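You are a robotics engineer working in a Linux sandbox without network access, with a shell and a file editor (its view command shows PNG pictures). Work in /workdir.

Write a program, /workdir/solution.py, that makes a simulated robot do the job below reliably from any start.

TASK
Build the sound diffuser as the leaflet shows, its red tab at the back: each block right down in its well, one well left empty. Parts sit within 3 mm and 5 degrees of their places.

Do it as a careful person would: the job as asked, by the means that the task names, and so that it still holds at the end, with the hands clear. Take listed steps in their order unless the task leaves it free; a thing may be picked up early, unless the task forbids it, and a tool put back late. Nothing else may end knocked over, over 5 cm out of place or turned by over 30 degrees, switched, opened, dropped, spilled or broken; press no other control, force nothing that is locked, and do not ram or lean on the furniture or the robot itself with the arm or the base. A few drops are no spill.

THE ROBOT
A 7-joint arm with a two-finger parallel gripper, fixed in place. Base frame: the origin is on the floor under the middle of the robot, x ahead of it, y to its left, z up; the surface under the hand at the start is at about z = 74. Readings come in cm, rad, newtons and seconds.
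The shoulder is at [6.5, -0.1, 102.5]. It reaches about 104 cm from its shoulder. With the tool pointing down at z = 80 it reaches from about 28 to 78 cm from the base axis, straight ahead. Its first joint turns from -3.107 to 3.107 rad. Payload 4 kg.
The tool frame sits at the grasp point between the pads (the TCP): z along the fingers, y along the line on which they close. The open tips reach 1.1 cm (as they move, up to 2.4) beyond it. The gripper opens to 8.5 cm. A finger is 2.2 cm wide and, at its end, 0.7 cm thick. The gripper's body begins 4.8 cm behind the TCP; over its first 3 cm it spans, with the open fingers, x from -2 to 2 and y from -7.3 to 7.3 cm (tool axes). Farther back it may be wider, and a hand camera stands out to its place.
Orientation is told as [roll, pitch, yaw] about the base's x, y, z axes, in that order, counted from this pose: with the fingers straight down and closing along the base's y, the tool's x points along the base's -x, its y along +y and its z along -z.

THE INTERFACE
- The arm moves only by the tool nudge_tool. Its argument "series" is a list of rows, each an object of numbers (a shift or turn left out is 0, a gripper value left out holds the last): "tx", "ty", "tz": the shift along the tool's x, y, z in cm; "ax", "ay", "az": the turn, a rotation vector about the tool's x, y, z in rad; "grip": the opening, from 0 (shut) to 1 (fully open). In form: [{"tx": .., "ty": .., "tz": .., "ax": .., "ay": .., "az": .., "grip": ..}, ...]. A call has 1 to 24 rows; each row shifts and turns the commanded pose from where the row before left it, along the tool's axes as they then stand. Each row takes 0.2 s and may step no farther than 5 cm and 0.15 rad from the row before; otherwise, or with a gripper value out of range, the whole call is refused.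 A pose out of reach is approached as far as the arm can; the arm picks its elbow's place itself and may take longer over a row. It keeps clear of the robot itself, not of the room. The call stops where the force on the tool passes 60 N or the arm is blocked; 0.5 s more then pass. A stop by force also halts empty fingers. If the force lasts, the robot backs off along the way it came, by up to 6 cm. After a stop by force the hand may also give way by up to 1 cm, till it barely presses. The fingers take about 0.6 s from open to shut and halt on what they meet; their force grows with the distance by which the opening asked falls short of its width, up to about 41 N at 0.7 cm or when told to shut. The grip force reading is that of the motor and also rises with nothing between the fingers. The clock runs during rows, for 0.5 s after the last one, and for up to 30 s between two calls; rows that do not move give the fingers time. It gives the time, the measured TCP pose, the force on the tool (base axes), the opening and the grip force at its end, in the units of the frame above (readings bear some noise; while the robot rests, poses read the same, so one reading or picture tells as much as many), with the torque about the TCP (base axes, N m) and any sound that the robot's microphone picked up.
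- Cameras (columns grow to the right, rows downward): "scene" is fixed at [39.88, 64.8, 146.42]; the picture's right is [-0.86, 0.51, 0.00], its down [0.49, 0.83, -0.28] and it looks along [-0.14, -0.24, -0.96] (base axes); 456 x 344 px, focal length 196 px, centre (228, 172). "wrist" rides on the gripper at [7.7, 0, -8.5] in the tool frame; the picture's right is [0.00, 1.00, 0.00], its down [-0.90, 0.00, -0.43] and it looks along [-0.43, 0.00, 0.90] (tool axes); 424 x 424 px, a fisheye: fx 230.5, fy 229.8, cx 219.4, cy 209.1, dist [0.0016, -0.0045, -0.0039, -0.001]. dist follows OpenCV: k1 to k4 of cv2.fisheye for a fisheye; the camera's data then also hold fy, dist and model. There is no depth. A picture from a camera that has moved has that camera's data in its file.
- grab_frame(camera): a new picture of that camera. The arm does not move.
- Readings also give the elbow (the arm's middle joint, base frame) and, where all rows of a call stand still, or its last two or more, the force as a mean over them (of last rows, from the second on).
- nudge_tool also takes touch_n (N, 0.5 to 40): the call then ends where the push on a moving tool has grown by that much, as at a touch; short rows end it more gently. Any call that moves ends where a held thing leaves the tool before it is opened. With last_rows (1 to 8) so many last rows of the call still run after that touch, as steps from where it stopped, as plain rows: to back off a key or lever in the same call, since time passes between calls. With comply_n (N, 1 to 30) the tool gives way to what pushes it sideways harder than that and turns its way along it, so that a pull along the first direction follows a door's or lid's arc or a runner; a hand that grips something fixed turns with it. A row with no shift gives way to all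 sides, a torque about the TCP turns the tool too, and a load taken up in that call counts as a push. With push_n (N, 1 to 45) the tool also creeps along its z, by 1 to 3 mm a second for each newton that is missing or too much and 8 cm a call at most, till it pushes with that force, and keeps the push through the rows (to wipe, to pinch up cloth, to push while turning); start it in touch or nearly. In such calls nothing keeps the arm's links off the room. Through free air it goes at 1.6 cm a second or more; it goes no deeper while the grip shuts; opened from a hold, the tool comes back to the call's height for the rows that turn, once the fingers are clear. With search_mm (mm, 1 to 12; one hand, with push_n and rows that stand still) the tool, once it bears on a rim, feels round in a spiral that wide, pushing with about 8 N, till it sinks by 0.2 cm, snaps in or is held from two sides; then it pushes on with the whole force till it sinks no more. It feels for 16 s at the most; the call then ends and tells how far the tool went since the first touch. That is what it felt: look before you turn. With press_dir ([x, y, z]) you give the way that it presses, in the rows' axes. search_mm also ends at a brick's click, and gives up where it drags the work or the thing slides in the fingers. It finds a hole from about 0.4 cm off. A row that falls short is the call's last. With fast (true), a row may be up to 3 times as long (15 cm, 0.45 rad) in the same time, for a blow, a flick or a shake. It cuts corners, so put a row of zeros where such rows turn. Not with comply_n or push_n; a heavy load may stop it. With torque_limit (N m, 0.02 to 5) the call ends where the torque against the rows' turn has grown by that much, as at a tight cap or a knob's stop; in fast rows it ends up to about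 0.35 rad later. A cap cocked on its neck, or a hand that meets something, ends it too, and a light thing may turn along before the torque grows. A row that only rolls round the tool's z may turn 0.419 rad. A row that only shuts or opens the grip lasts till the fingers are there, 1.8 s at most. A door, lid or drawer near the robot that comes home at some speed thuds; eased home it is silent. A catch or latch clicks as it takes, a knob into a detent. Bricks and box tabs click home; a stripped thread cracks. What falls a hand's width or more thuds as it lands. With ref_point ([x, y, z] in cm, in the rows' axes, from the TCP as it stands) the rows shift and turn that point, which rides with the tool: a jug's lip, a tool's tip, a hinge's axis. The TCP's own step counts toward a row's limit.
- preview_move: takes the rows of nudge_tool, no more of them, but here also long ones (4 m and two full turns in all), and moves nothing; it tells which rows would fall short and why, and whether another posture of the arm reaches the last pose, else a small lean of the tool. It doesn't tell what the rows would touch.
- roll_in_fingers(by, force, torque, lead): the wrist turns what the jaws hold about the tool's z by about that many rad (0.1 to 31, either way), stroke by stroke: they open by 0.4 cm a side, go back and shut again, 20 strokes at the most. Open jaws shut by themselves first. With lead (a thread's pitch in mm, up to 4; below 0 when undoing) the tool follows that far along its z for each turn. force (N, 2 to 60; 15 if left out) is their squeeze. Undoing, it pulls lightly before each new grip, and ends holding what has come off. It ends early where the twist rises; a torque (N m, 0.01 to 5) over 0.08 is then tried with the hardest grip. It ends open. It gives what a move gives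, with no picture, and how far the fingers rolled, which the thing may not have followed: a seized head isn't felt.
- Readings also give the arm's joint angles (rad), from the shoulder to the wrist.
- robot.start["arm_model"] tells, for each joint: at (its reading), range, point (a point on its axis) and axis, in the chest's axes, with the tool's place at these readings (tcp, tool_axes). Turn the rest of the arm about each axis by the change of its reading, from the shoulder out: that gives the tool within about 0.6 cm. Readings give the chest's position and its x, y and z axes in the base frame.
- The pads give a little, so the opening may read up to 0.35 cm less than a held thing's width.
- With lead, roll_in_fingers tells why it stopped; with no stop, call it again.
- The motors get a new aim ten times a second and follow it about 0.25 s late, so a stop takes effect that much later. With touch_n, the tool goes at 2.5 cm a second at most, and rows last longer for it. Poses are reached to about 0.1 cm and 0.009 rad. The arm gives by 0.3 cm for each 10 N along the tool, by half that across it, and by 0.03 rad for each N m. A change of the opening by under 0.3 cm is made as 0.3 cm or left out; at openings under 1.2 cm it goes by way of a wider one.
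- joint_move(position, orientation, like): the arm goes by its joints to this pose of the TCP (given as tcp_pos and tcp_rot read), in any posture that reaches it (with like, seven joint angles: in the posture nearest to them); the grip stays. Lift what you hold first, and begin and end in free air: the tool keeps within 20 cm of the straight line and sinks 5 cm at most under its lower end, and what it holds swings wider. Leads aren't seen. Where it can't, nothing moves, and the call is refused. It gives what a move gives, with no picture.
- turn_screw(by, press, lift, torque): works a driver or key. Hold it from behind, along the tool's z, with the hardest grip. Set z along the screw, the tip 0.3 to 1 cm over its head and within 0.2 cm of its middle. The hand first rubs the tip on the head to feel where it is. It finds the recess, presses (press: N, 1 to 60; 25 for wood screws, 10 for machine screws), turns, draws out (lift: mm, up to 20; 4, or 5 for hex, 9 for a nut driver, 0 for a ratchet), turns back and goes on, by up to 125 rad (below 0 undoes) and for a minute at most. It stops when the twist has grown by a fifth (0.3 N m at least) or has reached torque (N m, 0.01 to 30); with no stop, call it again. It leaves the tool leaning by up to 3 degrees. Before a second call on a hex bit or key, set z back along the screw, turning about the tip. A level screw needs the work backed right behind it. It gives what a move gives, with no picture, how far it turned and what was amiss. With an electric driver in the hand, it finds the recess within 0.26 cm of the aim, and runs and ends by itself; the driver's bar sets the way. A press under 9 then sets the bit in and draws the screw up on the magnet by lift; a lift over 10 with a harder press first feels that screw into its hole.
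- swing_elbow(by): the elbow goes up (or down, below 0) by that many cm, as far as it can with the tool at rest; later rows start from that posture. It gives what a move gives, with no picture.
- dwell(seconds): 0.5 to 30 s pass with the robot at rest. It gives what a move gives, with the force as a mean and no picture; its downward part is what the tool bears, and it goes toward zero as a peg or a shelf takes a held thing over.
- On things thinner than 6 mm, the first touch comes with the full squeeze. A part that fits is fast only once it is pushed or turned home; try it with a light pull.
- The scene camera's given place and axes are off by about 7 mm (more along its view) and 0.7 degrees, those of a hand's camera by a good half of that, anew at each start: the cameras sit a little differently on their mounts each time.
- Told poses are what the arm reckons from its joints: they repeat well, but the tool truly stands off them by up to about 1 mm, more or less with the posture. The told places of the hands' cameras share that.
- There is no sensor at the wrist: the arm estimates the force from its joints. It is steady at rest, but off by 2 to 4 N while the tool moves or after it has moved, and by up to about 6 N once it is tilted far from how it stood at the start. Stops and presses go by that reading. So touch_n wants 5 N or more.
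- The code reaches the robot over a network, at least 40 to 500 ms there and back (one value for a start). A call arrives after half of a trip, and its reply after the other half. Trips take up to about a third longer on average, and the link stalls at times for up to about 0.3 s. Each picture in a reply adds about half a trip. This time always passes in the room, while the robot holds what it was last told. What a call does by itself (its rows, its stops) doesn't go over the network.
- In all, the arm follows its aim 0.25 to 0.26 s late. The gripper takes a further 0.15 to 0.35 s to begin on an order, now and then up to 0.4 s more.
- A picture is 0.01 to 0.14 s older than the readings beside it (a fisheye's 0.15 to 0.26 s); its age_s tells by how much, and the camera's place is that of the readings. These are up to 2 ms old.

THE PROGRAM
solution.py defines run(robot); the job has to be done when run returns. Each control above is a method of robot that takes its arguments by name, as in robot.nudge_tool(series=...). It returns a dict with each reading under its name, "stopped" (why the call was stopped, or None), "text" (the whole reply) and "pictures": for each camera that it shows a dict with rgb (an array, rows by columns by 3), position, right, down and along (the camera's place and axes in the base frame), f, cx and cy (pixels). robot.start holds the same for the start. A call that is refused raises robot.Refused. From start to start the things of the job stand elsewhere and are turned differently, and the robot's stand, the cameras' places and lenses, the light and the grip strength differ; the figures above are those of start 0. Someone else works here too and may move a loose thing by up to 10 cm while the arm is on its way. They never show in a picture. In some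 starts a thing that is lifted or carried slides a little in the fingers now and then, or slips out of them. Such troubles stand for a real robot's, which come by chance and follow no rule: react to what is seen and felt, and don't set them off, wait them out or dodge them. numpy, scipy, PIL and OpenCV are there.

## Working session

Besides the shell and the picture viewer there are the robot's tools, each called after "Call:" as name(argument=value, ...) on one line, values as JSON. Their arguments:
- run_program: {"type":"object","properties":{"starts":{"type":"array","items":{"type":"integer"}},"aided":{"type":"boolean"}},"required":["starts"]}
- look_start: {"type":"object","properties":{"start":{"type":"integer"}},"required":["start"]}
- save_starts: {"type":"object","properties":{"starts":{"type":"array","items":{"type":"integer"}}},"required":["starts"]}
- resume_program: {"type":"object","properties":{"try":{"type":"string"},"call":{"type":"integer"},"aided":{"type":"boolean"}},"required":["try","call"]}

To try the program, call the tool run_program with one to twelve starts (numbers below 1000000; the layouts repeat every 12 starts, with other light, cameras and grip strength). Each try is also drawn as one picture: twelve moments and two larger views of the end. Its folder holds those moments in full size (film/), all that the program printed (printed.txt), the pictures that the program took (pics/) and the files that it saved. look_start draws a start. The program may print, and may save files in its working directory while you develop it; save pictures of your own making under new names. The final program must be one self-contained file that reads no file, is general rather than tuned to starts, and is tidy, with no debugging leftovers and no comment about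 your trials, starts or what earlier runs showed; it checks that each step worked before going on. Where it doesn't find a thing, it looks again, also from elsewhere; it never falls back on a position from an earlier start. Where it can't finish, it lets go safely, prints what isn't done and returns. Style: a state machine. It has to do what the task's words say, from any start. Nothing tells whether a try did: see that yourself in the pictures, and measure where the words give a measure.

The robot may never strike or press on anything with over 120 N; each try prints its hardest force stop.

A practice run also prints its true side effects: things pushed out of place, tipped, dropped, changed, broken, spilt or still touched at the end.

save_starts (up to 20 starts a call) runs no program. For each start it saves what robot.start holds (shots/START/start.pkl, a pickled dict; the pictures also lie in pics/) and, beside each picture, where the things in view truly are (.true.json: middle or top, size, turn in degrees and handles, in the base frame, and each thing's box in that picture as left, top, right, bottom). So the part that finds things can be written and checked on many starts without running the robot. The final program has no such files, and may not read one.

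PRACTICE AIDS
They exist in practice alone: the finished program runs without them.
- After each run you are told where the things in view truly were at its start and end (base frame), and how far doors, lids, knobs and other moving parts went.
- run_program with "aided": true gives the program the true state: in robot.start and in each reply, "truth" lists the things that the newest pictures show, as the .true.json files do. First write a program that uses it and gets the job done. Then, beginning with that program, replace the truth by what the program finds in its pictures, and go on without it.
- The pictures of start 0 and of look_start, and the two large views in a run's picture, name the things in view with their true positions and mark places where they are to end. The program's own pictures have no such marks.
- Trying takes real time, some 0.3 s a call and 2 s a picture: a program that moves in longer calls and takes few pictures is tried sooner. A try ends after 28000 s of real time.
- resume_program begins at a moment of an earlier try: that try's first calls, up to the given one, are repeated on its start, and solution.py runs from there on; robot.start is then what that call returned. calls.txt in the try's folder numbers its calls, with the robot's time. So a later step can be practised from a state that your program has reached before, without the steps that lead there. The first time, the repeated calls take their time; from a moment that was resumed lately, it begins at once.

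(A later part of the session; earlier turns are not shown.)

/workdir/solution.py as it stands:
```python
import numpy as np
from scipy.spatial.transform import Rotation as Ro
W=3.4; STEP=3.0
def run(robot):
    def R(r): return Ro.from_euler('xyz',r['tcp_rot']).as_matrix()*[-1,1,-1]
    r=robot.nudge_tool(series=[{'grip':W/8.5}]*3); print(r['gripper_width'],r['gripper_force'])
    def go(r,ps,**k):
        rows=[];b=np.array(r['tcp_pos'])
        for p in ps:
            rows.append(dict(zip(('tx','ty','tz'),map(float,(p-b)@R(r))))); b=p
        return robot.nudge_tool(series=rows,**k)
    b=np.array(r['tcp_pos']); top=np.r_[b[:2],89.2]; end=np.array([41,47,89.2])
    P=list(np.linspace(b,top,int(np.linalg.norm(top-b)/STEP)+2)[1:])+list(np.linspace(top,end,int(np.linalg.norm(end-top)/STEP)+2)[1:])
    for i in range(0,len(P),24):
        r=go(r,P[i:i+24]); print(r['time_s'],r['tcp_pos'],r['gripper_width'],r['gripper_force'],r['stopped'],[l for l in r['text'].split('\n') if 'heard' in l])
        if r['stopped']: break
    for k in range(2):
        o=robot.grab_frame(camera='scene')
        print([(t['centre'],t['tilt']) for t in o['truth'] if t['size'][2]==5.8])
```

```bash
cd /workdir && ls && wc -l src/* && cat build.sh && cat src/a_base.py src/b_arm.py
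```

```text
__pycache__
build.sh
calib.pkl
dev.py
exp1.py
exp2.py
exp3.py
mont.py
pics
runs
shots
solution.py
src
start0
t1.py
t10.py
t11.py
t12.py
t13.py
t14.py
t15.py
t16.py
t17.py
t18.py
t19.py
t2.py
t20.py
t3.py
t4.py
t5.py
t6.py
t7.py
t8.py
t9.py
t_frame.py
v
  171 src/a_base.py
   93 src/b_arm.py
   75 src/c_hand.py
   86 src/d_fit.py
  218 src/e_blocks.py
  107 src/e_hunt.py
   81 src/f_depth.py
   31 src/f_leaflet.py
  124 src/g_plan.py
  207 src/h_job.py
   58 src/x_debug.py
   26 src/x_survey.py
 1277 total
#!/bin/sh
cd /workdir; cat src/[a-w]_*.py > solution.py; [ "$1" = dbg ] && cat src/x_debug.py >> solution.py; python3 -m py_compile solution.py
from functools import lru_cache
from itertools import product
from operator import attrgetter

import cv2
import numpy as np
from scipy import ndimage, optimize
from scipy.spatial.transform import Rotation

# ---------------------------------------------------------------- the parts (cm)
TABLE = 74.0
SIDE = 3.8                                  # a block's square section
HEIGHTS = {"cream": 3.4, "orange": 5.8, "teal": 8.2, "brown": 10.6}   # in the leaflet's order
PITCH, WALL, RIM, FLOOR = 4.34, 0.3, 2.28, 0.9                        # the frame
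HALF = 2 * PITCH + WALL / 2
TAB = (2.4, 3.2)                            # the red tab: half its width, its length
BENCH_AREA = (-34, -48), (24, 48)           # where blocks are looked for, in the frame's axes
GAMMA = 2.2
UP = np.array([0.0, 0.0, 1.0])


# ---------------------------------------------------------------- geometry
def unit(angle):
    return np.array([np.cos(angle), np.sin(angle), 0.0])


def turn(vector):
    return Rotation.from_rotvec(vector).as_matrix()


def turn_between(a, b):
    """The rotation vector, in a's axes, that takes the axes a to the axes b."""
    return Rotation.from_matrix(a.T @ b).as_rotvec()


def wrap(angle, period=2 * np.pi):
    return (angle + period / 2) % period - period / 2


def tool_axes(heading, lean=0.0):
    """Tool axes with the camera's side toward heading and the fingers leaning toward it."""
    x = unit(heading) * np.cos(lean) + UP * np.sin(lean)
    z = unit(heading) * np.sin(lean) - UP * np.cos(lean)
    return np.column_stack([x, np.cross(z, x), z])


class Pose:
    """A place and three axes (columns)."""

    def __init__(self, p, R):
        self.p, self.R = np.array(p, float), np.array(R, float)

    def __matmul__(self, other):
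        return Pose(self.p + self.R @ other.p, self.R @ other.R)

    def inverse(self):
        return Pose(-self.R.T @ self.p, self.R.T)

    def out(self, points):
        return np.asarray(points) @ self.R.T + self.p

    def into(self, points):
        return (np.asarray(points) - self.p) @ self.R

    def shifted(self, shift):
        return Pose(self.p + shift, self.R)

    def nudged(self, six):
        """Shifted and turned along its own axes."""
        return self @ Pose(six[:3], turn(six[3:]))

    @property
    def heading(self):
        return np.arctan2(self.R[1, 0], self.R[0, 0])


def flat_pose(x, y, z, yaw):
    return Pose([x, y, z], turn(UP * yaw))


# ---------------------------------------------------------------- pictures
class View:
    """A picture with its camera; colours are kept as logarithms, so that light and cast only add."""

    def __init__(self, picture):
        self.rgb = np.asarray(picture["rgb"])[..., :3]
        self.light = (self.rgb.astype(np.float32) / 255) ** GAMMA     # edges are placed truly in linear light
        self.log = np.log(self.rgb.astype(np.float32) + 8)
        axes = np.column_stack([picture[k] for k in ("right", "down", "along")])
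        self.told = Pose(picture["position"], Rotation.from_matrix(axes).as_matrix())
        self.pose = self.told
        self.f = np.array([picture["f"], picture.get("fy", picture["f"])])
        self.centre = np.array([picture["cx"], picture["cy"]])
        self.dist = np.asarray(picture["dist"]) if picture.get("model") == "fisheye" else None
        self.open = np.ones(self.rgb.shape[:2], np.float32)     # 1 where the room is seen

    def pixels(self, local):
        """Where points given in the camera's axes fall in the picture."""
        if self.dist is None:
            scale = 1 / np.maximum(local[..., 2], 1e-3)
        else:
            r = np.hypot(local[..., 0], local[..., 1]) + 1e-9
            t = np.minimum(np.arctan2(r, local[..., 2]), 1.4)
            k, s = self.dist, t * t
            scale = t * (1 + s * (k[0] + s * (k[1] + s * (k[2] + s * k[3])))) / r
        return local[..., :2] * scale[..., None] * self.f + self.centre

    def project(self, points):
        return self.pixels(self.pose.into(points))

    def sample(self, image, pixels):
        """The image's values at these pixels, 0 outside it."""
        flat = np.asarray(pixels, np.float32).reshape(-1, 2)
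        count = len(flat)
        flat = np.vstack([flat, np.zeros((-count % 512 if count else 512, 2), np.float32)])
        values = cv2.remap(image, flat.reshape(-1, 512, 2), None, cv2.INTER_LINEAR)
        return values.reshape(-1, *image.shape[2:])[:count].reshape(pixels.shape[:-1] + image.shape[2:])

    def unwarp(self, points):
        """The colours at a grid of points, and which of them are in view."""
        pixels = self.project(points)
        return self.sample(self.log, pixels), self.sample(self.open, pixels) > 0.99


def level_grid(low, high, step, z):
    """Points on a level plane; rows go along y, columns along x."""
    x, y = np.meshgrid(np.arange(low[0], high[0], step), np.arange(low[1], high[1], step))
    return np.dstack([x, y, np.full_like(x, z)])


def chroma(log):
    """Red over green and green over blue."""
    return np.stack([log[..., 0] - log[..., 1], log[..., 1] - log[..., 2]], -1)


def tone(log):
    """Brightness and chroma."""
    return np.concatenate([log[..., 1:2], chroma(log)], -1)


# ---------------------------------------------------------------- the frame
# Its pose: the middle of the grid on the table, x toward the red tab.
def frame_template(yaw, step):
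    reach = np.arange(-13, 13.01, step / 3)
    x, y = np.meshgrid(reach, reach)
    u, v = x * np.cos(yaw) + y * np.sin(yaw), y * np.cos(yaw) - x * np.sin(yaw)
    image = np.zeros(x.shape + (2,), np.float32)
    wells = (np.maximum(abs(u), abs(v)) < HALF) & (np.minimum(abs(wrap(u, PITCH)), abs(wrap(v, PITCH))) > WALL)
    image[wells] = -0.17, -0.35
    image[(u > HALF) & (u < HALF + TAB[1]) & (abs(v) < TAB[0])] = 0.8, -0.3
    size = int(26 / step) | 1
    return cv2.resize(image, (size, size), interpolation=cv2.INTER_AREA)


def spot_frame(view, step=0.4):
    """The frame's rough pose in one picture and how well it matches (0 to 1)."""
    grid = level_grid((-40, -110), (110, 110), step, TABLE + RIM - 0.8)
    colours, seen = view.unwarp(grid)
    if seen.sum() < 100:
        return None, 0.0
    image = chroma(colours)
    image[~seen] = np.median(image[seen], 0)
    image += np.random.default_rng(0).normal(0, 0.02, image.shape).astype(np.float32)
    best = (0.0, None)
    for yaw in np.radians(np.arange(0, 360, 6)):
        template = frame_template(yaw, step)
        _, score, _, (col, row) = cv2.minMaxLoc(cv2.matchTemplate(image, template, cv2.TM_CCOEFF_NORMED))
        if score > best[0]:
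            x, y, _ = grid[row + len(template) // 2, col + len(template) // 2]
            best = score, flat_pose(x, y, TABLE, yaw)
    return best[1], best[0]


# ---------------------------------------------------------------- the arm
FULL_OPEN = 8.5


def heading_and_lean(R):
    heading = np.arctan2(R[0, 1], -R[1, 1])
    return heading, np.arctan2(R[:, 2] @ unit(heading), -R[2, 2])


class Arm:
    """Moves the tool by poses and keeps the newest readings."""

    def __init__(self, robot):
        self.robot = robot
        self.take(robot.start)
        model = robot.start["arm_model"]
        joints = np.array(model["point"]) + robot.start["chest position"]
        self.shoulder = np.array([*joints[0, :2], joints[1, 2]])
        self.upper, self.fore = np.linalg.norm(joints[3] - joints[1]), np.linalg.norm(joints[5] - joints[3])
        self.hand_length = np.linalg.norm(joints[5] - self.pose.p)
        exact = Pose(self.pose.p, Rotation.from_matrix(np.array(model["tool_axes"]).T).as_matrix())
        self.mount = exact.inverse() @ View(robot.start["pictures"]["wrist"]).told

    def take(self, reply):
        self.reply = reply
        self.pose = Pose(reply["tcp_pos"], Rotation.from_euler("xyz", reply["tcp_rot"]).as_matrix() * [-1, 1, -1])
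        self.width = reply["gripper_width"]

    def bearing(self, point):
        return np.arctan2(point[1] - self.shoulder[1], point[0] - self.shoulder[0])

    def swivel(self, pose):
        """How far the camera's side is turned from pointing away from the shoulder."""
        return wrap(heading_and_lean(pose.R)[0] - self.bearing(pose.p))

    def slack(self, pose):
        """How much farther the arm could stretch at this pose."""
        return self.upper + self.fore - np.linalg.norm(pose.p - self.hand_length * pose.R[:, 2] - self.shoulder)

    def wrist_bend(self, pose):
        """The angle between the forearm and the fingers at this pose, with the elbow up."""
        wrist = pose.p - self.hand_length * pose.R[:, 2] - self.shoulder
        far = np.linalg.norm(wrist)
        corner = np.arccos(np.clip((far ** 2 + self.fore ** 2 - self.upper ** 2) / (2 * far * self.fore), -1, 1))
        slope = np.arcsin(wrist[2] / far) - corner
        forearm = unit(np.arctan2(wrist[1], wrist[0])) * np.cos(slope) + UP * np.sin(slope)
        return np.arccos(np.clip(forearm @ pose.R[:, 2], -1, 1))

    def within_reach(self, pose, slack=1.5):
        """The pose, drawn level toward the shoulder as far as the reach asks."""
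        for _ in range(60):
            if self.slack(pose) >= slack:
                break
            pose = pose.shifted(-0.5 * unit(self.bearing(pose.p)))
        return pose

    def path(self, start, goal, step=4.0):
        """Poses along a straight line, eased at both ends; the wrist turns the way that its joint allows."""
        ends = []
        for pose in (start, goal):
            heading, lean = heading_and_lean(pose.R)
            rest = turn_between(tool_axes(heading, lean), pose.R)
            ends.append(np.r_[pose.p, self.bearing(pose.p) + self.swivel(pose), lean, rest])
        change = ends[1] - ends[0]
        size = max(np.linalg.norm(change[:3]) / step, (np.hypot(*change[3:5]) + np.linalg.norm(change[5:])) / 0.13)
        count = int(np.ceil(size + 1.0))
        weights = np.minimum(1.0, 0.5 * np.minimum(np.arange(count), np.arange(count)[::-1]) + 0.5)
        states = ends[0] + np.outer(np.cumsum(weights) / weights.sum(), change)
        return [Pose(s[:3], tool_axes(s[3], s[4]) @ turn(s[5:])) for s in states]

    def follow(self, poses, width=None, **options):
        """Runs through the poses; False if the robot stopped on the way."""
        rows, before = [], self.pose
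        for pose in poses:
            numbers = np.r_[before.into(pose.p), turn_between(before.R, pose.R)]
            rows.append(dict(zip(("tx", "ty", "tz", "ax", "ay", "az"), map(float, numbers))))
            before = pose
        if width is not None:
            rows[0]["grip"] = float(min(1.0, width / FULL_OPEN))
        for first in range(0, len(rows), 24):
            self.take(self.robot.nudge_tool(series=rows[first:first + 24], **options))
            if self.reply["stopped"]:
                return False
        return True

    def go(self, goal, step=4.0, **options):
        return self.follow(self.path(self.pose, goal, step) + [goal], **options)

    def grip(self, width):
        self.follow([self.pose] * 3, width=width)
        return self.width
```

```bash
cd /workdir && cat src/c_hand.py src/d_fit.py
```

```text
# ---------------------------------------------------------------- the hand's shape (tool axes)
def tip_reach(width):
    """How far the fingertips reach beyond the TCP at this opening."""
    return np.sqrt(5.75 ** 2 - (width / 2 - 0.57) ** 2) - 3.3


def slab(half_x, outline):
    """The corners of a (y, z) outline drawn out along x."""
    return np.array([(x, y, z) for x in (-half_x, half_x) for y, z in outline])


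def drum(radius, z0, z1):
    return np.array([radius * unit(a) + UP * z for z in (z0, z1) for a in np.arange(12) * np.pi / 6])


def finger_parts(width):
    """Convex pieces of both fingers, each as its corners."""
    y, z = width / 2, tip_reach(width)
    parts = [slab(1.1, [(y, z), (y + 0.7, z), (y + 0.8, z - 3.75), (y, z - 3.75)]),
             slab(0.8, [(y + 0.7, z - 1.8), (y + 1.3, z - 2.0), (y + 3.1, z - 4.9), (y + 2.6, z - 5.7), (y + 0.3, z - 4.0)]),
             slab(1.95, [(y + 0.4, z - 4.0), (y + 1.2, z - 4.0), (y + 1.2, z - 4.9), (1.9, -8.2), (0.8, -7.4)]),
             slab(1.2, [(y + 2.0, z - 4.9), (y + 3.1, z - 4.9), (6.9, -8.2 + (8.5 - width) * 0.3), (3.0, -9.0), (3.0, -7.7)])]
    return parts + [part * [1, -1, 1] for part in parts]


PALM = [slab(3.0, [(-3.0, -5.9), (3.0, -5.9), (4.2, -9.0), (-4.2, -9.0)]), drum(3.9, -7.5, -14.3)]
WRIST = [drum(4.8, -14.3, -24.0),
         slab(2.0, [(-2.2, -7.5), (2.2, -7.5), (2.2, -14.0), (-2.2, -14.0)]) + [8.0, 0, 0],
         slab(1.5, [(-2.4, -9.0), (2.4, -9.0), (2.4, -14.0), (-2.4, -14.0)]) + [-5.0, 0, 0],
         slab(3.0, [(-4.8, -14.0), (4.8, -14.0), (4.8, -20.0), (-4.8, -20.0)]) + [6.0, 0, 0]]


def skin(corners, spacing):
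    """Points all over the surface of a piece whose corners are two like rings."""
    rings, points = corners.reshape(2, -1, 3), []
    count = lambda a, b: int(np.linalg.norm(a - b) / spacing) + 2
    for k in range(rings.shape[1]):
        a, b = rings[:, k - 1], rings[:, k]
        rims = np.linspace(a, b, count(a[0], b[0]), axis=1)
        points.append(np.linspace(*rims, count(*a)).reshape(-1, 3))
        points += [np.linspace(rim, rim * 0 + ring.mean(0), count(rim[0], ring.mean(0))).reshape(-1, 3)
                   for rim, ring in zip(rims, rings)]
    points = np.vstack(points)
    return np.vstack([corners, points[np.unique(np.round(points / spacing * 1.5), axis=0, return_index=True)[1]]])


@lru_cache(None)
def hand_points(width):
    """Points on the hand, and for each the extra room that its less well known shape asks for."""
    groups = [(skin(part, 0.6 if k % 4 < 2 else 1.0), 0.0 if k % 4 == 0 else 0.15)
              for k, part in enumerate(finger_parts(width))]
    groups += [(skin(part, 1.6), 0.6) for part in PALM + WRIST]
    return np.vstack([p for p, _ in groups]), np.concatenate([np.full(len(p), extra) for p, extra in groups])


def paint(mask, view, pose, corners):
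    """Fills in where a convex piece shows, given its corners in the axes that the camera has this pose in."""
    share = np.linspace(0, 1, 5)[:, None, None, None]
    points = (corners[:, None] * share + corners[None] * (1 - share)).reshape(-1, 3)
    cv2.fillConvexPoly(mask, cv2.convexHull(view.pixels(pose.into(points)).round().astype(np.int32)), 1)


def grown(mask, margin):
    return cv2.dilate(mask, np.ones((2 * margin + 1,) * 2, np.uint8)).astype(np.float32)


def mask_hand(view, mount, width, margin=3):
    """Marks the hand and the dark corners of a wrist picture as not open."""
    rows, cols = np.indices(view.open.shape)
    hidden = (np.hypot(cols - view.centre[0], rows - view.centre[1]) > 1.05 * view.f[0]).astype(np.uint8)
    for corners in finger_parts(width) + PALM[:1]:
        paint(hidden, view, mount, corners)
    view.open = 1.0 - grown(hidden, margin)


# ---------------------------------------------------------------- fitting edges in pictures
def profiles(view, points, directions, offsets):
    """Colours across lines through the points: pixels, normals, profiles and which are in view."""
    pixels = view.project(points)
    along = view.project(points + 0.05 * directions) - pixels
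    along /= np.linalg.norm(along, axis=1, keepdims=True) + 1e-9
    normals = along[:, ::-1] * [1, -1]
    spots = (pixels[:, None, None] + offsets[:, None, None] * normals[:, None, None]
             + np.arange(-1.5, 2)[:, None] * along[:, None, None])
    seen = view.sample(view.open, spots).min((1, 2)) > 0.99
    return pixels, normals, view.sample(view.light, spots).mean(2), seen


def peaks(scores, offsets):
    """The place and the height of each row's highest inner peak."""
    inner = (scores[:, 1:-1] >= scores[:, :-2]) & (scores[:, 1:-1] > scores[:, 2:])
    best = np.argmax(np.where(inner, scores[:, 1:-1], -np.inf), 1) + 1
    rows = np.arange(len(scores))
    a, b, c = (scores[rows, best + k] for k in (-1, 0, 1))
    place = offsets[best] + (offsets[1] - offsets[0]) * np.clip(0.5 * (a - c) / np.minimum(a - 2 * b + c, -1e-9), -1, 1)
    return place, np.where(inner.any(1), b, 0.0)


def wall_samples():
    """Points along the top of the frame's inner walls, and the walls' directions, in its own axes."""
    run = ((np.arange(4) - 1.5)[:, None] * PITCH + [-1.1, 0.0, 1.1]).ravel()
    points = np.array([(a, b, RIM) for a in run for b in (-PITCH, 0.0, PITCH)])
    directions = np.tile([1.0, 0.0, 0.0], (len(points), 1))
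    return np.vstack([points, points[:, [1, 0, 2]]]), np.vstack([directions, directions[:, [1, 0, 2]]])


WALL_POINTS, WALL_DIRECTIONS = wall_samples()


def find_walls(view, frame, reach, blocks=()):
    """Where the walls' bright tops show: their points (frame's axes), pixels and normals."""
    points, directions = frame.out(WALL_POINTS), WALL_DIRECTIONS @ frame.R.T
    offsets = np.arange(-reach - 5, reach + 5.01, 0.25)
    pixels, normals, colours, seen = profiles(view, points, directions, offsets)
    half = abs(((view.project(points + np.cross(directions, UP) * WALL / 2) - pixels) * normals).sum(1))
    wood = colours @ [1.0, 0.0, -0.5]
    slope = np.gradient(ndimage.gaussian_filter1d(wood, 1.5, axis=1), 0.25, axis=1)
    steps = np.clip(np.round(np.maximum(half, 1.0) / 0.25).astype(int), 1, 20)[:, None]
    inner = np.arange(20, len(offsets) - 20)
    rise, fall = np.take_along_axis(slope, inner - steps, 1), -np.take_along_axis(slope, inner + steps, 1)
    middle, strength = peaks(rise + fall, offsets[inner])
    sides = []
    for sign in (1, -1):
        near = abs(offsets - (middle - sign * steps[:, 0] * 0.25)[:, None]) < 1.3
        sides.append(peaks(np.where(near, sign * slope, -1e3), offsets))
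    good = seen & (np.minimum(sides[0][1], sides[1][1]) > 0.05 * wood.max(1))
    good &= ~hidden_by(blocks, view.pose.p, points, 0.3)
    middle = (sides[0][0] + sides[1][0]) / 2
    return WALL_POINTS[good], (pixels + middle[:, None] * normals)[good], normals[good]


def solve(misses, start, usual, freedom, scale):
    """The numbers that make the misses small, heeding little those beyond scale, and that stay near the usual."""
    def residuals(numbers):
        scaled = misses(numbers) / scale
        return np.r_[scale * np.sign(scaled) * np.sqrt(np.log1p(scaled ** 2)), 0.3 * (numbers - usual) / freedom]

    return optimize.least_squares(residuals, start, x_scale="jac", max_nfev=30).x


def fit_frame(views, frame, error, reaches, blocks=(), give=0.0):
    """The frame's pose that suits all the pictures, the wrist camera's error on its mount (which may change by
    about give), and how many points of the walls matched in a picture."""
    freedom = np.r_[np.repeat([1.0, 0.02], 3) * give, 50, 50, 0.6 * give, 5, 0.02 * give] + 1e-5
    numbers = usual = np.r_[error, frame.p, frame.heading, 0.0]
    for reach in reaches:
        for view in views:
            view.pose = view.told.nudged(numbers[:6])
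        found = [find_walls(view, flat_pose(*numbers[6:10]), reach, blocks) for view in views]

        def misses(n):
            pose, stretch = flat_pose(*n[6:10]), [1 + n[10], 1 + n[10], 1]
            return np.concatenate([((view.pixels(view.told.nudged(n[:6]).into(pose.out(local * stretch))) - pixels)
                                    * normals).sum(1) for view, (local, pixels, normals) in zip(views, found)])

        numbers = solve(misses, numbers, usual, freedom, 0.2 * reach)
    for view in views:
        view.pose = view.told.nudged(numbers[:6])
    return flat_pose(*numbers[6:10]), numbers[:6], np.sum(abs(misses(numbers)) < 0.6) / len(views)
```

```bash
cd /workdir && cat src/e_blocks.py src/e_hunt.py
```

```text
# ---------------------------------------------------------------- the blocks
# Colours against the bench's, as brightness, red over green and green over blue: lit, shaded, and their spread.
LOOKS = {"cream": np.array([(0.22, 0.0, 0.06), (-0.7, 0.13, 0.26), (0.1, 0.035, 0.04)]),
         "orange": np.array([(-0.04, 0.15, 0.55), (-0.93, 0.28, 0.82), (0.2, 0.05, 0.15)]),
         "teal": np.array([(-0.1, -0.61, -0.21), (-0.98, -0.51, -0.07), (0.2, 0.11, 0.07)]),
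         "brown": np.array([(-0.7, 0.12, -0.09), (-1.45, 0.21, 0.1), (0.2, 0.05, 0.06)]),
         "bench": np.array([(0.05, 0.0, -0.01), (-0.5, 0.04, 0.02), (0.08, 0.025, 0.04)])}
BEVEL = 0.04                                # edges show this much inside the block's measures


class Block:
    """A block: its pose is its middle, with z along its length."""

    def __init__(self, kind, pose):
        self.kind, self.pose = kind, pose
        self.half = np.array([SIDE, SIDE, HEIGHTS[kind]]) / 2
        self.score, self.shown = 0.0, 0     # how well its edges matched, and how many points of them were in view

    def at(self, pose):
        return Block(self.kind, pose)

    @property
    def upright(self):
        return abs(self.pose.R[2, 2]) > 0.99

    @property
    def top(self):
        return self.pose.p[2] + abs(self.pose.R[2]) @ self.half

    @property
    def corners(self):
        return self.pose.out(slab(1, [(1, 1), (1, -1), (-1, -1), (-1, 1)]) * self.half)

    def distance(self, points):
        """From the points to the block's surface, below zero inside it."""
        beyond = abs(self.pose.into(points)) - self.half
        return np.linalg.norm(np.maximum(beyond, 0), axis=-1) + np.minimum(beyond.max(-1), 0)

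    def overlaps(self, other, depth=0.4):
        inner = np.array(np.meshgrid(*[np.linspace(-h, h, 5) for h in self.half])).reshape(3, -1).T
        return other.distance(self.pose.out(inner)).min() < -depth

    def hides(self, eye, points, margin=0.15):
        """Whether the block is in the line of sight to each point."""
        start = self.pose.into(eye)
        rays = self.pose.into(points) - start
        rays[abs(rays) < 1e-9] = 1e-9
        a, b = (-self.half - margin - start) / rays, (self.half + margin - start) / rays
        enter, leave = np.minimum(a, b).max(-1), np.maximum(a, b).min(-1)
        return (enter < leave) & (enter < 1) & (leave > 0)

    def edges(self, eye, spacing=0.7):
        """Points (own axes) on the edges that face the eye, their directions, and which edge each is on."""
        local = self.pose.into(eye)
        facing = lambda axis, sign: (sign * local[axis] - self.half[axis]) / np.linalg.norm(local)
        points, directions, names = [], [], []
        for axis in range(3):
            i, j = (axis + 1) % 3, (axis + 2) % 3
            run = np.linspace(-1, 1, int(2 * self.half[axis] / spacing)) * (self.half[axis] - 0.5)
            for si, sj in ((1, 1), (1, -1), (-1, 1), (-1, -1)):
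                if max(facing(i, si), facing(j, sj)) > 0.12:
                    line = np.zeros((len(run), 3))
                    line[:, axis], line[:, i], line[:, j] = run, si * (self.half[i] - BEVEL), sj * (self.half[j] - BEVEL)
                    points.append(line)
                    directions.append(np.tile(np.eye(3)[axis], (len(run), 1)))
                    names.append(np.full(len(run), 4 * axis + 2 * (si > 0) + (sj > 0)))
        return np.vstack(points), np.vstack(directions), np.concatenate(names)

    def top_face(self):
        """A few points on the face that looks up."""
        axis = np.argmax(abs(self.pose.R[2]))
        spots = np.array([(a, b, np.sign(self.pose.R[2, axis])) for a in (-0.6, 0, 0.6) for b in (-0.6, 0, 0.6)])
        return self.pose.out(np.roll(spots, axis + 1, 1) * self.half)


SCORE = attrgetter("score")


def hidden_by(blocks, eye, points, margin=0.15):
    hidden = np.zeros(len(points), bool)
    for block in blocks:
        hidden |= block.hides(eye, points, margin)
    return hidden


def find_edges(view, block, reach, others=()):
    """Where the block's edges show: points (own axes), pixels, normals, and the misses of all that should."""
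    local, directions, _ = block.edges(view.pose.p)
    points = block.pose.out(local)
    offsets = np.arange(-reach - 1.5, reach + 1.51, 0.5)
    pixels, normals, colours, seen = profiles(view, points, directions @ block.pose.R.T, offsets)
    seen &= ~hidden_by(others, view.pose.p, points)
    shown = 255 * colours ** (1 / GAMMA)
    offsets = offsets[1:-1]
    change, contrast = (np.linalg.norm(c[:, 2:] - c[:, :-2], axis=2) for c in (colours, shown))
    rough, strength = peaks(contrast * np.exp(-0.5 * (offsets / reach) ** 2), offsets)
    shift, _ = peaks(np.where(abs(offsets - rough[:, None]) < 1.6, change, 0.0), offsets)
    found = seen & (strength > 2.5 + 0.03 * shown.mean((1, 2))) & (abs(shift - rough) < 1.0)
    misses = np.where(found, abs(shift), np.inf)[seen]
    return local[found], (pixels + shift[:, None] * normals)[found], normals[found], misses


def on_level(pose, numbers):
    """The pose shifted along the table and turned about the vertical."""
    return Pose(pose.p + [numbers[0], numbers[1], 0.0], turn(UP * numbers[2]) @ pose.R)


def fit_block(views, block, others=(), reaches=(3, 2), move=on_level, freedom=(1.0, 1.0, 0.3)):
    """The block where its edges match the pictures best; its score is the share of them that do."""
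    for reach in reaches:
        found = [find_edges(view, block, reach, others)[:3] for view in views]

        def misses(numbers):
            pose = move(block.pose, numbers)
            return np.concatenate([((view.project(pose.out(local)) - pixels) * normals).sum(1)
                                   for view, (local, pixels, normals) in zip(views, found)])

        still = np.zeros(len(freedom))
        block = block.at(move(block.pose, solve(misses, still, still, freedom, 0.25 * reach)))
    return scored(views, block, others)


def scored(views, block, others=()):
    misses = np.concatenate([find_edges(view, block, 2, others)[3] for view in views])
    block.shown = len(misses)
    block.score = np.exp(-0.5 * (misses / 0.9) ** 2).sum() / max(len(misses), 15)
    return block


def table_colour(view, frame):
    """The bench's usual colour round the frame in this picture."""
    points = frame.out(level_grid((-26, -26), (13, 26), 0.7, 0.0))
    colours, seen = view.unwarp(points)
    colours = colours[seen & (abs(frame.into(points)[..., :2]).max(-1) > HALF + 2)]
    tint = chroma(colours)
    wood = (tint[:, 0] > 0.03) & (tint[:, 1] > 0.08) & (tint.sum(1) < 0.7) & (colours[:, 1] > np.median(colours[:, 1]) - 0.4)
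    return np.median(colours[wood] if wood.sum() > 20 else colours, 0) if len(colours) else np.full(3, 5.0)


def has_colour(views, block, others=()):
    """Whether the block's top face shows its kind's colour nearly all over."""
    points, looks = block.top_face(), []
    for view in views:
        colours, seen = view.unwarp(points)
        look = tone(colours - view.table)
        look[~seen | hidden_by(others, view.pose.p, points)] = np.nan
        looks.append(look)
    looks = np.array(looks)
    looks = np.nanmedian(looks[:, ~np.isnan(looks[..., 0]).all(0)], 0)
    misses = np.linalg.norm((looks - LOOKS[block.kind][0]) / [0.45, 0.13, 0.18], axis=1)
    return len(misses) >= 3 and np.mean(misses < 1.3) > 0.75


def edge_directions(colours, seen, faint):
    """The edges' direction (as twice its angle) and certainty in an image, and where that could be told."""
    gx, gy = cv2.Sobel(colours, -1, 1, 0, scale=1 / 8), cv2.Sobel(colours, -1, 0, 1, scale=1 / 8)
    xx, yy, xy = (gx * gx).sum(2), (gy * gy).sum(2), (gx * gy).sum(2)
    seen = cv2.erode(seen.astype(np.uint8), None).astype(np.float32)
    return np.dstack([xx - yy, 2 * xy]) * (seen / (xx + yy + faint ** 2))[..., None], seen


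def edge_field(views, points):
    """The edges on a level grid, averaged over the pictures."""
    fields, seen = zip(*[edge_directions(*view.unwarp(points), 0.05) for view in views])
    return sum(fields) / np.maximum(sum(seen), min(2, len(views)))[..., None]


def rectangles(field, step, length, least=0.25):
    """Likely rectangles, a block wide and this long, in an edge field: (score, column, row, angle)."""
    best, angles = np.zeros(field.shape[:2], np.float32), np.zeros(field.shape[:2], np.float32)
    pad = int((length + SIDE) / 2 / step) + 1
    for angle in np.radians(np.arange(0, 90 if length == SIDE else 180, 6)):
        across = np.pad(field @ np.float32([np.cos(2 * angle), np.sin(2 * angle)]), pad)
        a, b = unit(angle)[:2] / step, unit(angle + np.pi / 2)[:2] / step
        sides = []
        for middle, run, sign in ((a * length, b * SIDE, 1), (-a * length, b * SIDE, 1),
                                  (b * SIDE, a * length, -1), (-b * SIDE, a * length, -1)):
            spots = np.round(middle / 2 + np.outer(np.linspace(-0.38, 0.38, 6), run)).astype(int) + pad
            sides.append(sum(across[r:r + len(best), c:c + best.shape[1]] for c, r in spots) * np.float32(sign / 6))
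        score = (np.minimum.reduce(sides) + sum(sides) / 4) / 2
        angles[score > best] = angle
        best = np.maximum(best, score)
    rows, cols = np.nonzero((best > least) & (best == cv2.dilate(best, np.ones((9, 9), np.uint8))))
    return list(zip(best[rows, cols], cols, rows, angles[rows, cols]))


LYING = turn([0, np.pi / 2, 0])


def spot_blocks(views, frame, known=(), step=0.2):
    """The blocks that stand or lie flat on the bench, other than the known ones."""
    guesses = []
    for level in sorted({SIDE, *HEIGHTS.values()}):
        grid = frame.out(level_grid(*BENCH_AREA, step, level))
        field = edge_field(views, grid)
        for kind, height in HEIGHTS.items():
            if level in (height, SIDE):
                axes, length = (np.eye(3), SIDE) if level == height else (LYING, height)
                for score, col, row, angle in rectangles(field, step, length):
                    x, y, z = grid[row, col]
                    block = Block(kind, Pose([x, y, z - level / 2], frame.R @ turn(UP * angle) @ axes))
                    if has_colour(views, block, known):
                        guesses.append((score, block))
    fitted = [fit_block(views, block, known) for _, block in sorted(guesses, key=lambda g: -g[0])[:60]]
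    return best_apart(views, fitted, known)


def best_apart(views, guesses, known):
    """The well matching guesses that take no other's room, the best first."""
    blocks = []
    for guess in sorted(guesses, key=lambda b: -b.score):
        others = [*known, *blocks]
        if guess.score > 0.45 and not any(guess.overlaps(other) for other in others):
            if scored(views, guess, others).score > 0.62:
                blocks.append(guess)
    return blocks


# ---------------------------------------------------------------- blocks that have fallen, in any pose
BOX = np.array(list(product((-1.0, 1.0), repeat=3)))
BOX_EDGES = np.array([(a, b) for a in range(8) for b in range(a) if (BOX[a] != BOX[b]).sum() == 1])
BOX_INSIDE = np.vstack([0.75 * BOX, 0.8 * np.eye(3), -0.8 * np.eye(3)])
CUBE_TURNS = Rotation.create_group("O").as_matrix().round()


def likeness(colours, name):
    """How well colours, taken against the bench's, suit a thing in light or shade (0 to 1)."""
    lit, shaded, spread = LOOKS[name]
    off, line = (tone(colours) - lit) / spread, (shaded - lit) / spread
    shade = np.clip(off @ line / (line @ line), -0.1, 1.3)
    return np.exp(-0.5 * ((off - shade[..., None] * line) ** 2).sum(-1))


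def colour_evidence(view, kind, known):
    """For each pixel: how surely it has the kind's colour, and how far it is to what would mislead or hide."""
    colours = cv2.GaussianBlur(view.log, (0, 0), 0.7) - view.table
    own = likeness(colours, kind)
    clear = np.where(view.open > 0, 200.0, 0.0).astype(np.float32)
    for block in known:
        mask = np.zeros(clear.shape, np.uint8)
        paint(mask, view, view.pose, block.corners)
        far = 0.0 if block.kind == kind else np.linalg.norm(block.pose.p - view.pose.p)
        clear = np.where(grown(mask, 1) > 0, np.minimum(clear, far), clear).astype(np.float32)
    return np.float32(own / (own + likeness(colours, "bench") + 0.04)), clear


def colour_spots(views, kind, known, room, count=4, step=0.8):
    """The places in free air that most look like this kind from all sides, the best first."""
    grid = room.frame.out(np.stack([level_grid(*BENCH_AREA, step, z) for z in np.arange(1.2, 15, step)]))
    total, looks = 0.0, 0.0
    for view in views:
        colour, clear = colour_evidence(view, kind, known)
        pixels = view.project(grid)
        seen = view.sample(clear, pixels) > np.linalg.norm(grid - view.pose.p, axis=-1)
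        total, looks = total + seen * view.sample(colour, pixels), looks + seen
    free = room.gaps(grid.reshape(-1, 3), known).reshape(grid.shape[:3]) > 0.2
    solid = ndimage.gaussian_filter(free * (total / (looks + 0.7)) ** 2, 1.0 / step)
    tops = (solid == ndimage.maximum_filter(solid, 7)) & (solid > 0.08)
    return grid[tops][np.argsort(-solid[tops])[:count]]


class CloseUp:
    """A picture's part round a place, without the lens's bend, made ready for scoring many poses of a block."""

    SIZE, SCALE = 160, 8.0                  # pixels, and pixels to the cm

    def __init__(self, view, place, kind, known):
        far = np.linalg.norm(place - view.pose.p)
        along = (place - view.pose.p) / far
        self.pose = Pose(view.pose.p, Rotation.align_vectors([along], [UP])[0].as_matrix())
        self.focal = far * self.SCALE
        reach = (np.arange(self.SIZE) - self.SIZE / 2) / self.SCALE
        pixels = view.project(self.pose.out(np.dstack([*np.meshgrid(reach, reach), np.full((self.SIZE,) * 2, far)])))
        colour, clear = (view.sample(image, pixels) for image in colour_evidence(view, kind, known))
        edges = edge_directions(view.sample(view.log, pixels), view.sample(view.open, pixels) > 0.99, 0.03)[0]
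        self.image = np.dstack([edges, np.where(clear > far, colour, 0.35)]).astype(np.float32)
        self.shown = np.mean(clear[68:92, 68:92] > far)

    def scores(self, centres, axes, half, blur):
        """How well boxes at these poses match the edges and the colour."""
        def pixels(local):
            points = self.pose.into(centres[:, None] + (local * half) @ axes.transpose(0, 2, 1))
            return np.float32(points[..., :2] / points[..., 2:] * self.focal + self.SIZE / 2)

        image = cv2.GaussianBlur(self.image, (0, 0), blur * self.SCALE)
        a, b = pixels(BOX)[:, BOX_EDGES].transpose(2, 0, 1, 3)
        eye = np.einsum("nij,ni->nj", axes, self.pose.p - centres)
        facing = (BOX[BOX_EDGES].mean(1) * eye[:, None] - half).max(2) > 0.5
        field = sum(cv2.remap(image, a + share * (b - a), None, cv2.INTER_LINEAR) for share in (0.17, 0.39, 0.61, 0.83)) / 4
        dx, dy = (b - a).transpose(2, 0, 1)
        length = np.hypot(dx, dy) + 1e-6
        agree = (field[..., 0] * (dy * dy - dx * dx) - field[..., 1] * 2 * dx * dy) / length
        edges = (agree * facing).sum(1) / ((length * facing).sum(1) + 1e-6)
        colour = cv2.remap(image, pixels(BOX_INSIDE), None, cv2.INTER_LINEAR)[..., 2].mean(1)
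        return edges * (1 + 3 * blur) + colour


def anyhow(pose, numbers):
    return pose.nudged(numbers)


def search_pose(views, kind, place, known, seed=0):
    """The block of this kind near the place, in whatever pose matches the pictures best."""
    random, half = np.random.default_rng(seed), Block(kind, None).half
    shots = [CloseUp(view, place, kind, known) for view in views]
    shots = sorted(shots, key=lambda shot: shot.focal / (shot.shown + 0.01))[:7]
    centres = place + random.normal(0, 0.45 * half.mean(), (80, 50, 3))
    axes = Rotation.from_quat(random.normal(size=(80 * 50, 4))).as_matrix().reshape(80, 50, 3, 3)
    for stride in np.geomspace(0.6, 0.06, 24):
        scores = sum(shot.scores(centres.reshape(-1, 3), axes.reshape(-1, 3, 3), half, 0.06 + 0.6 * stride)
                     for shot in shots).reshape(centres.shape[:2])
        rank = np.argsort(-scores.max(1))[:max(8, int(0.92 * len(scores)))]
        best = rank, scores.argmax(1)[rank]
        steps = random.normal(0, stride, (len(rank), 24, 6)) * (random.random((len(rank), 24, 6)) < 0.6)
        steps[:, 0] = 0
        centres = centres[best][:, None] + steps[..., :3] * [1, 1, 1.5]
        axes = turn(steps[..., 3:].reshape(-1, 3) / half.mean()).reshape(-1, 24, 3, 3) @ axes[best][:, None]
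    guesses = [Block(kind, Pose(p, R)) for p, R in zip(centres[:4, 0], axes[:4, 0])]
    found = max((fit_block(views, guess, known, (3, 2), anyhow, [1] * 3 + [0.3] * 3) for guess in guesses), key=SCORE)
    if kind == "cream":                     # nearly a cube: try each way for its short side
        ways = [found.at(Pose(found.pose.p, np.roll(found.pose.R, k, 1))) for k in range(3)]
        found = max((fit_block(views, way, known, (3, 2, 2), anyhow, [1] * 3 + [0.3] * 3) for way in ways), key=SCORE)
    return found
```

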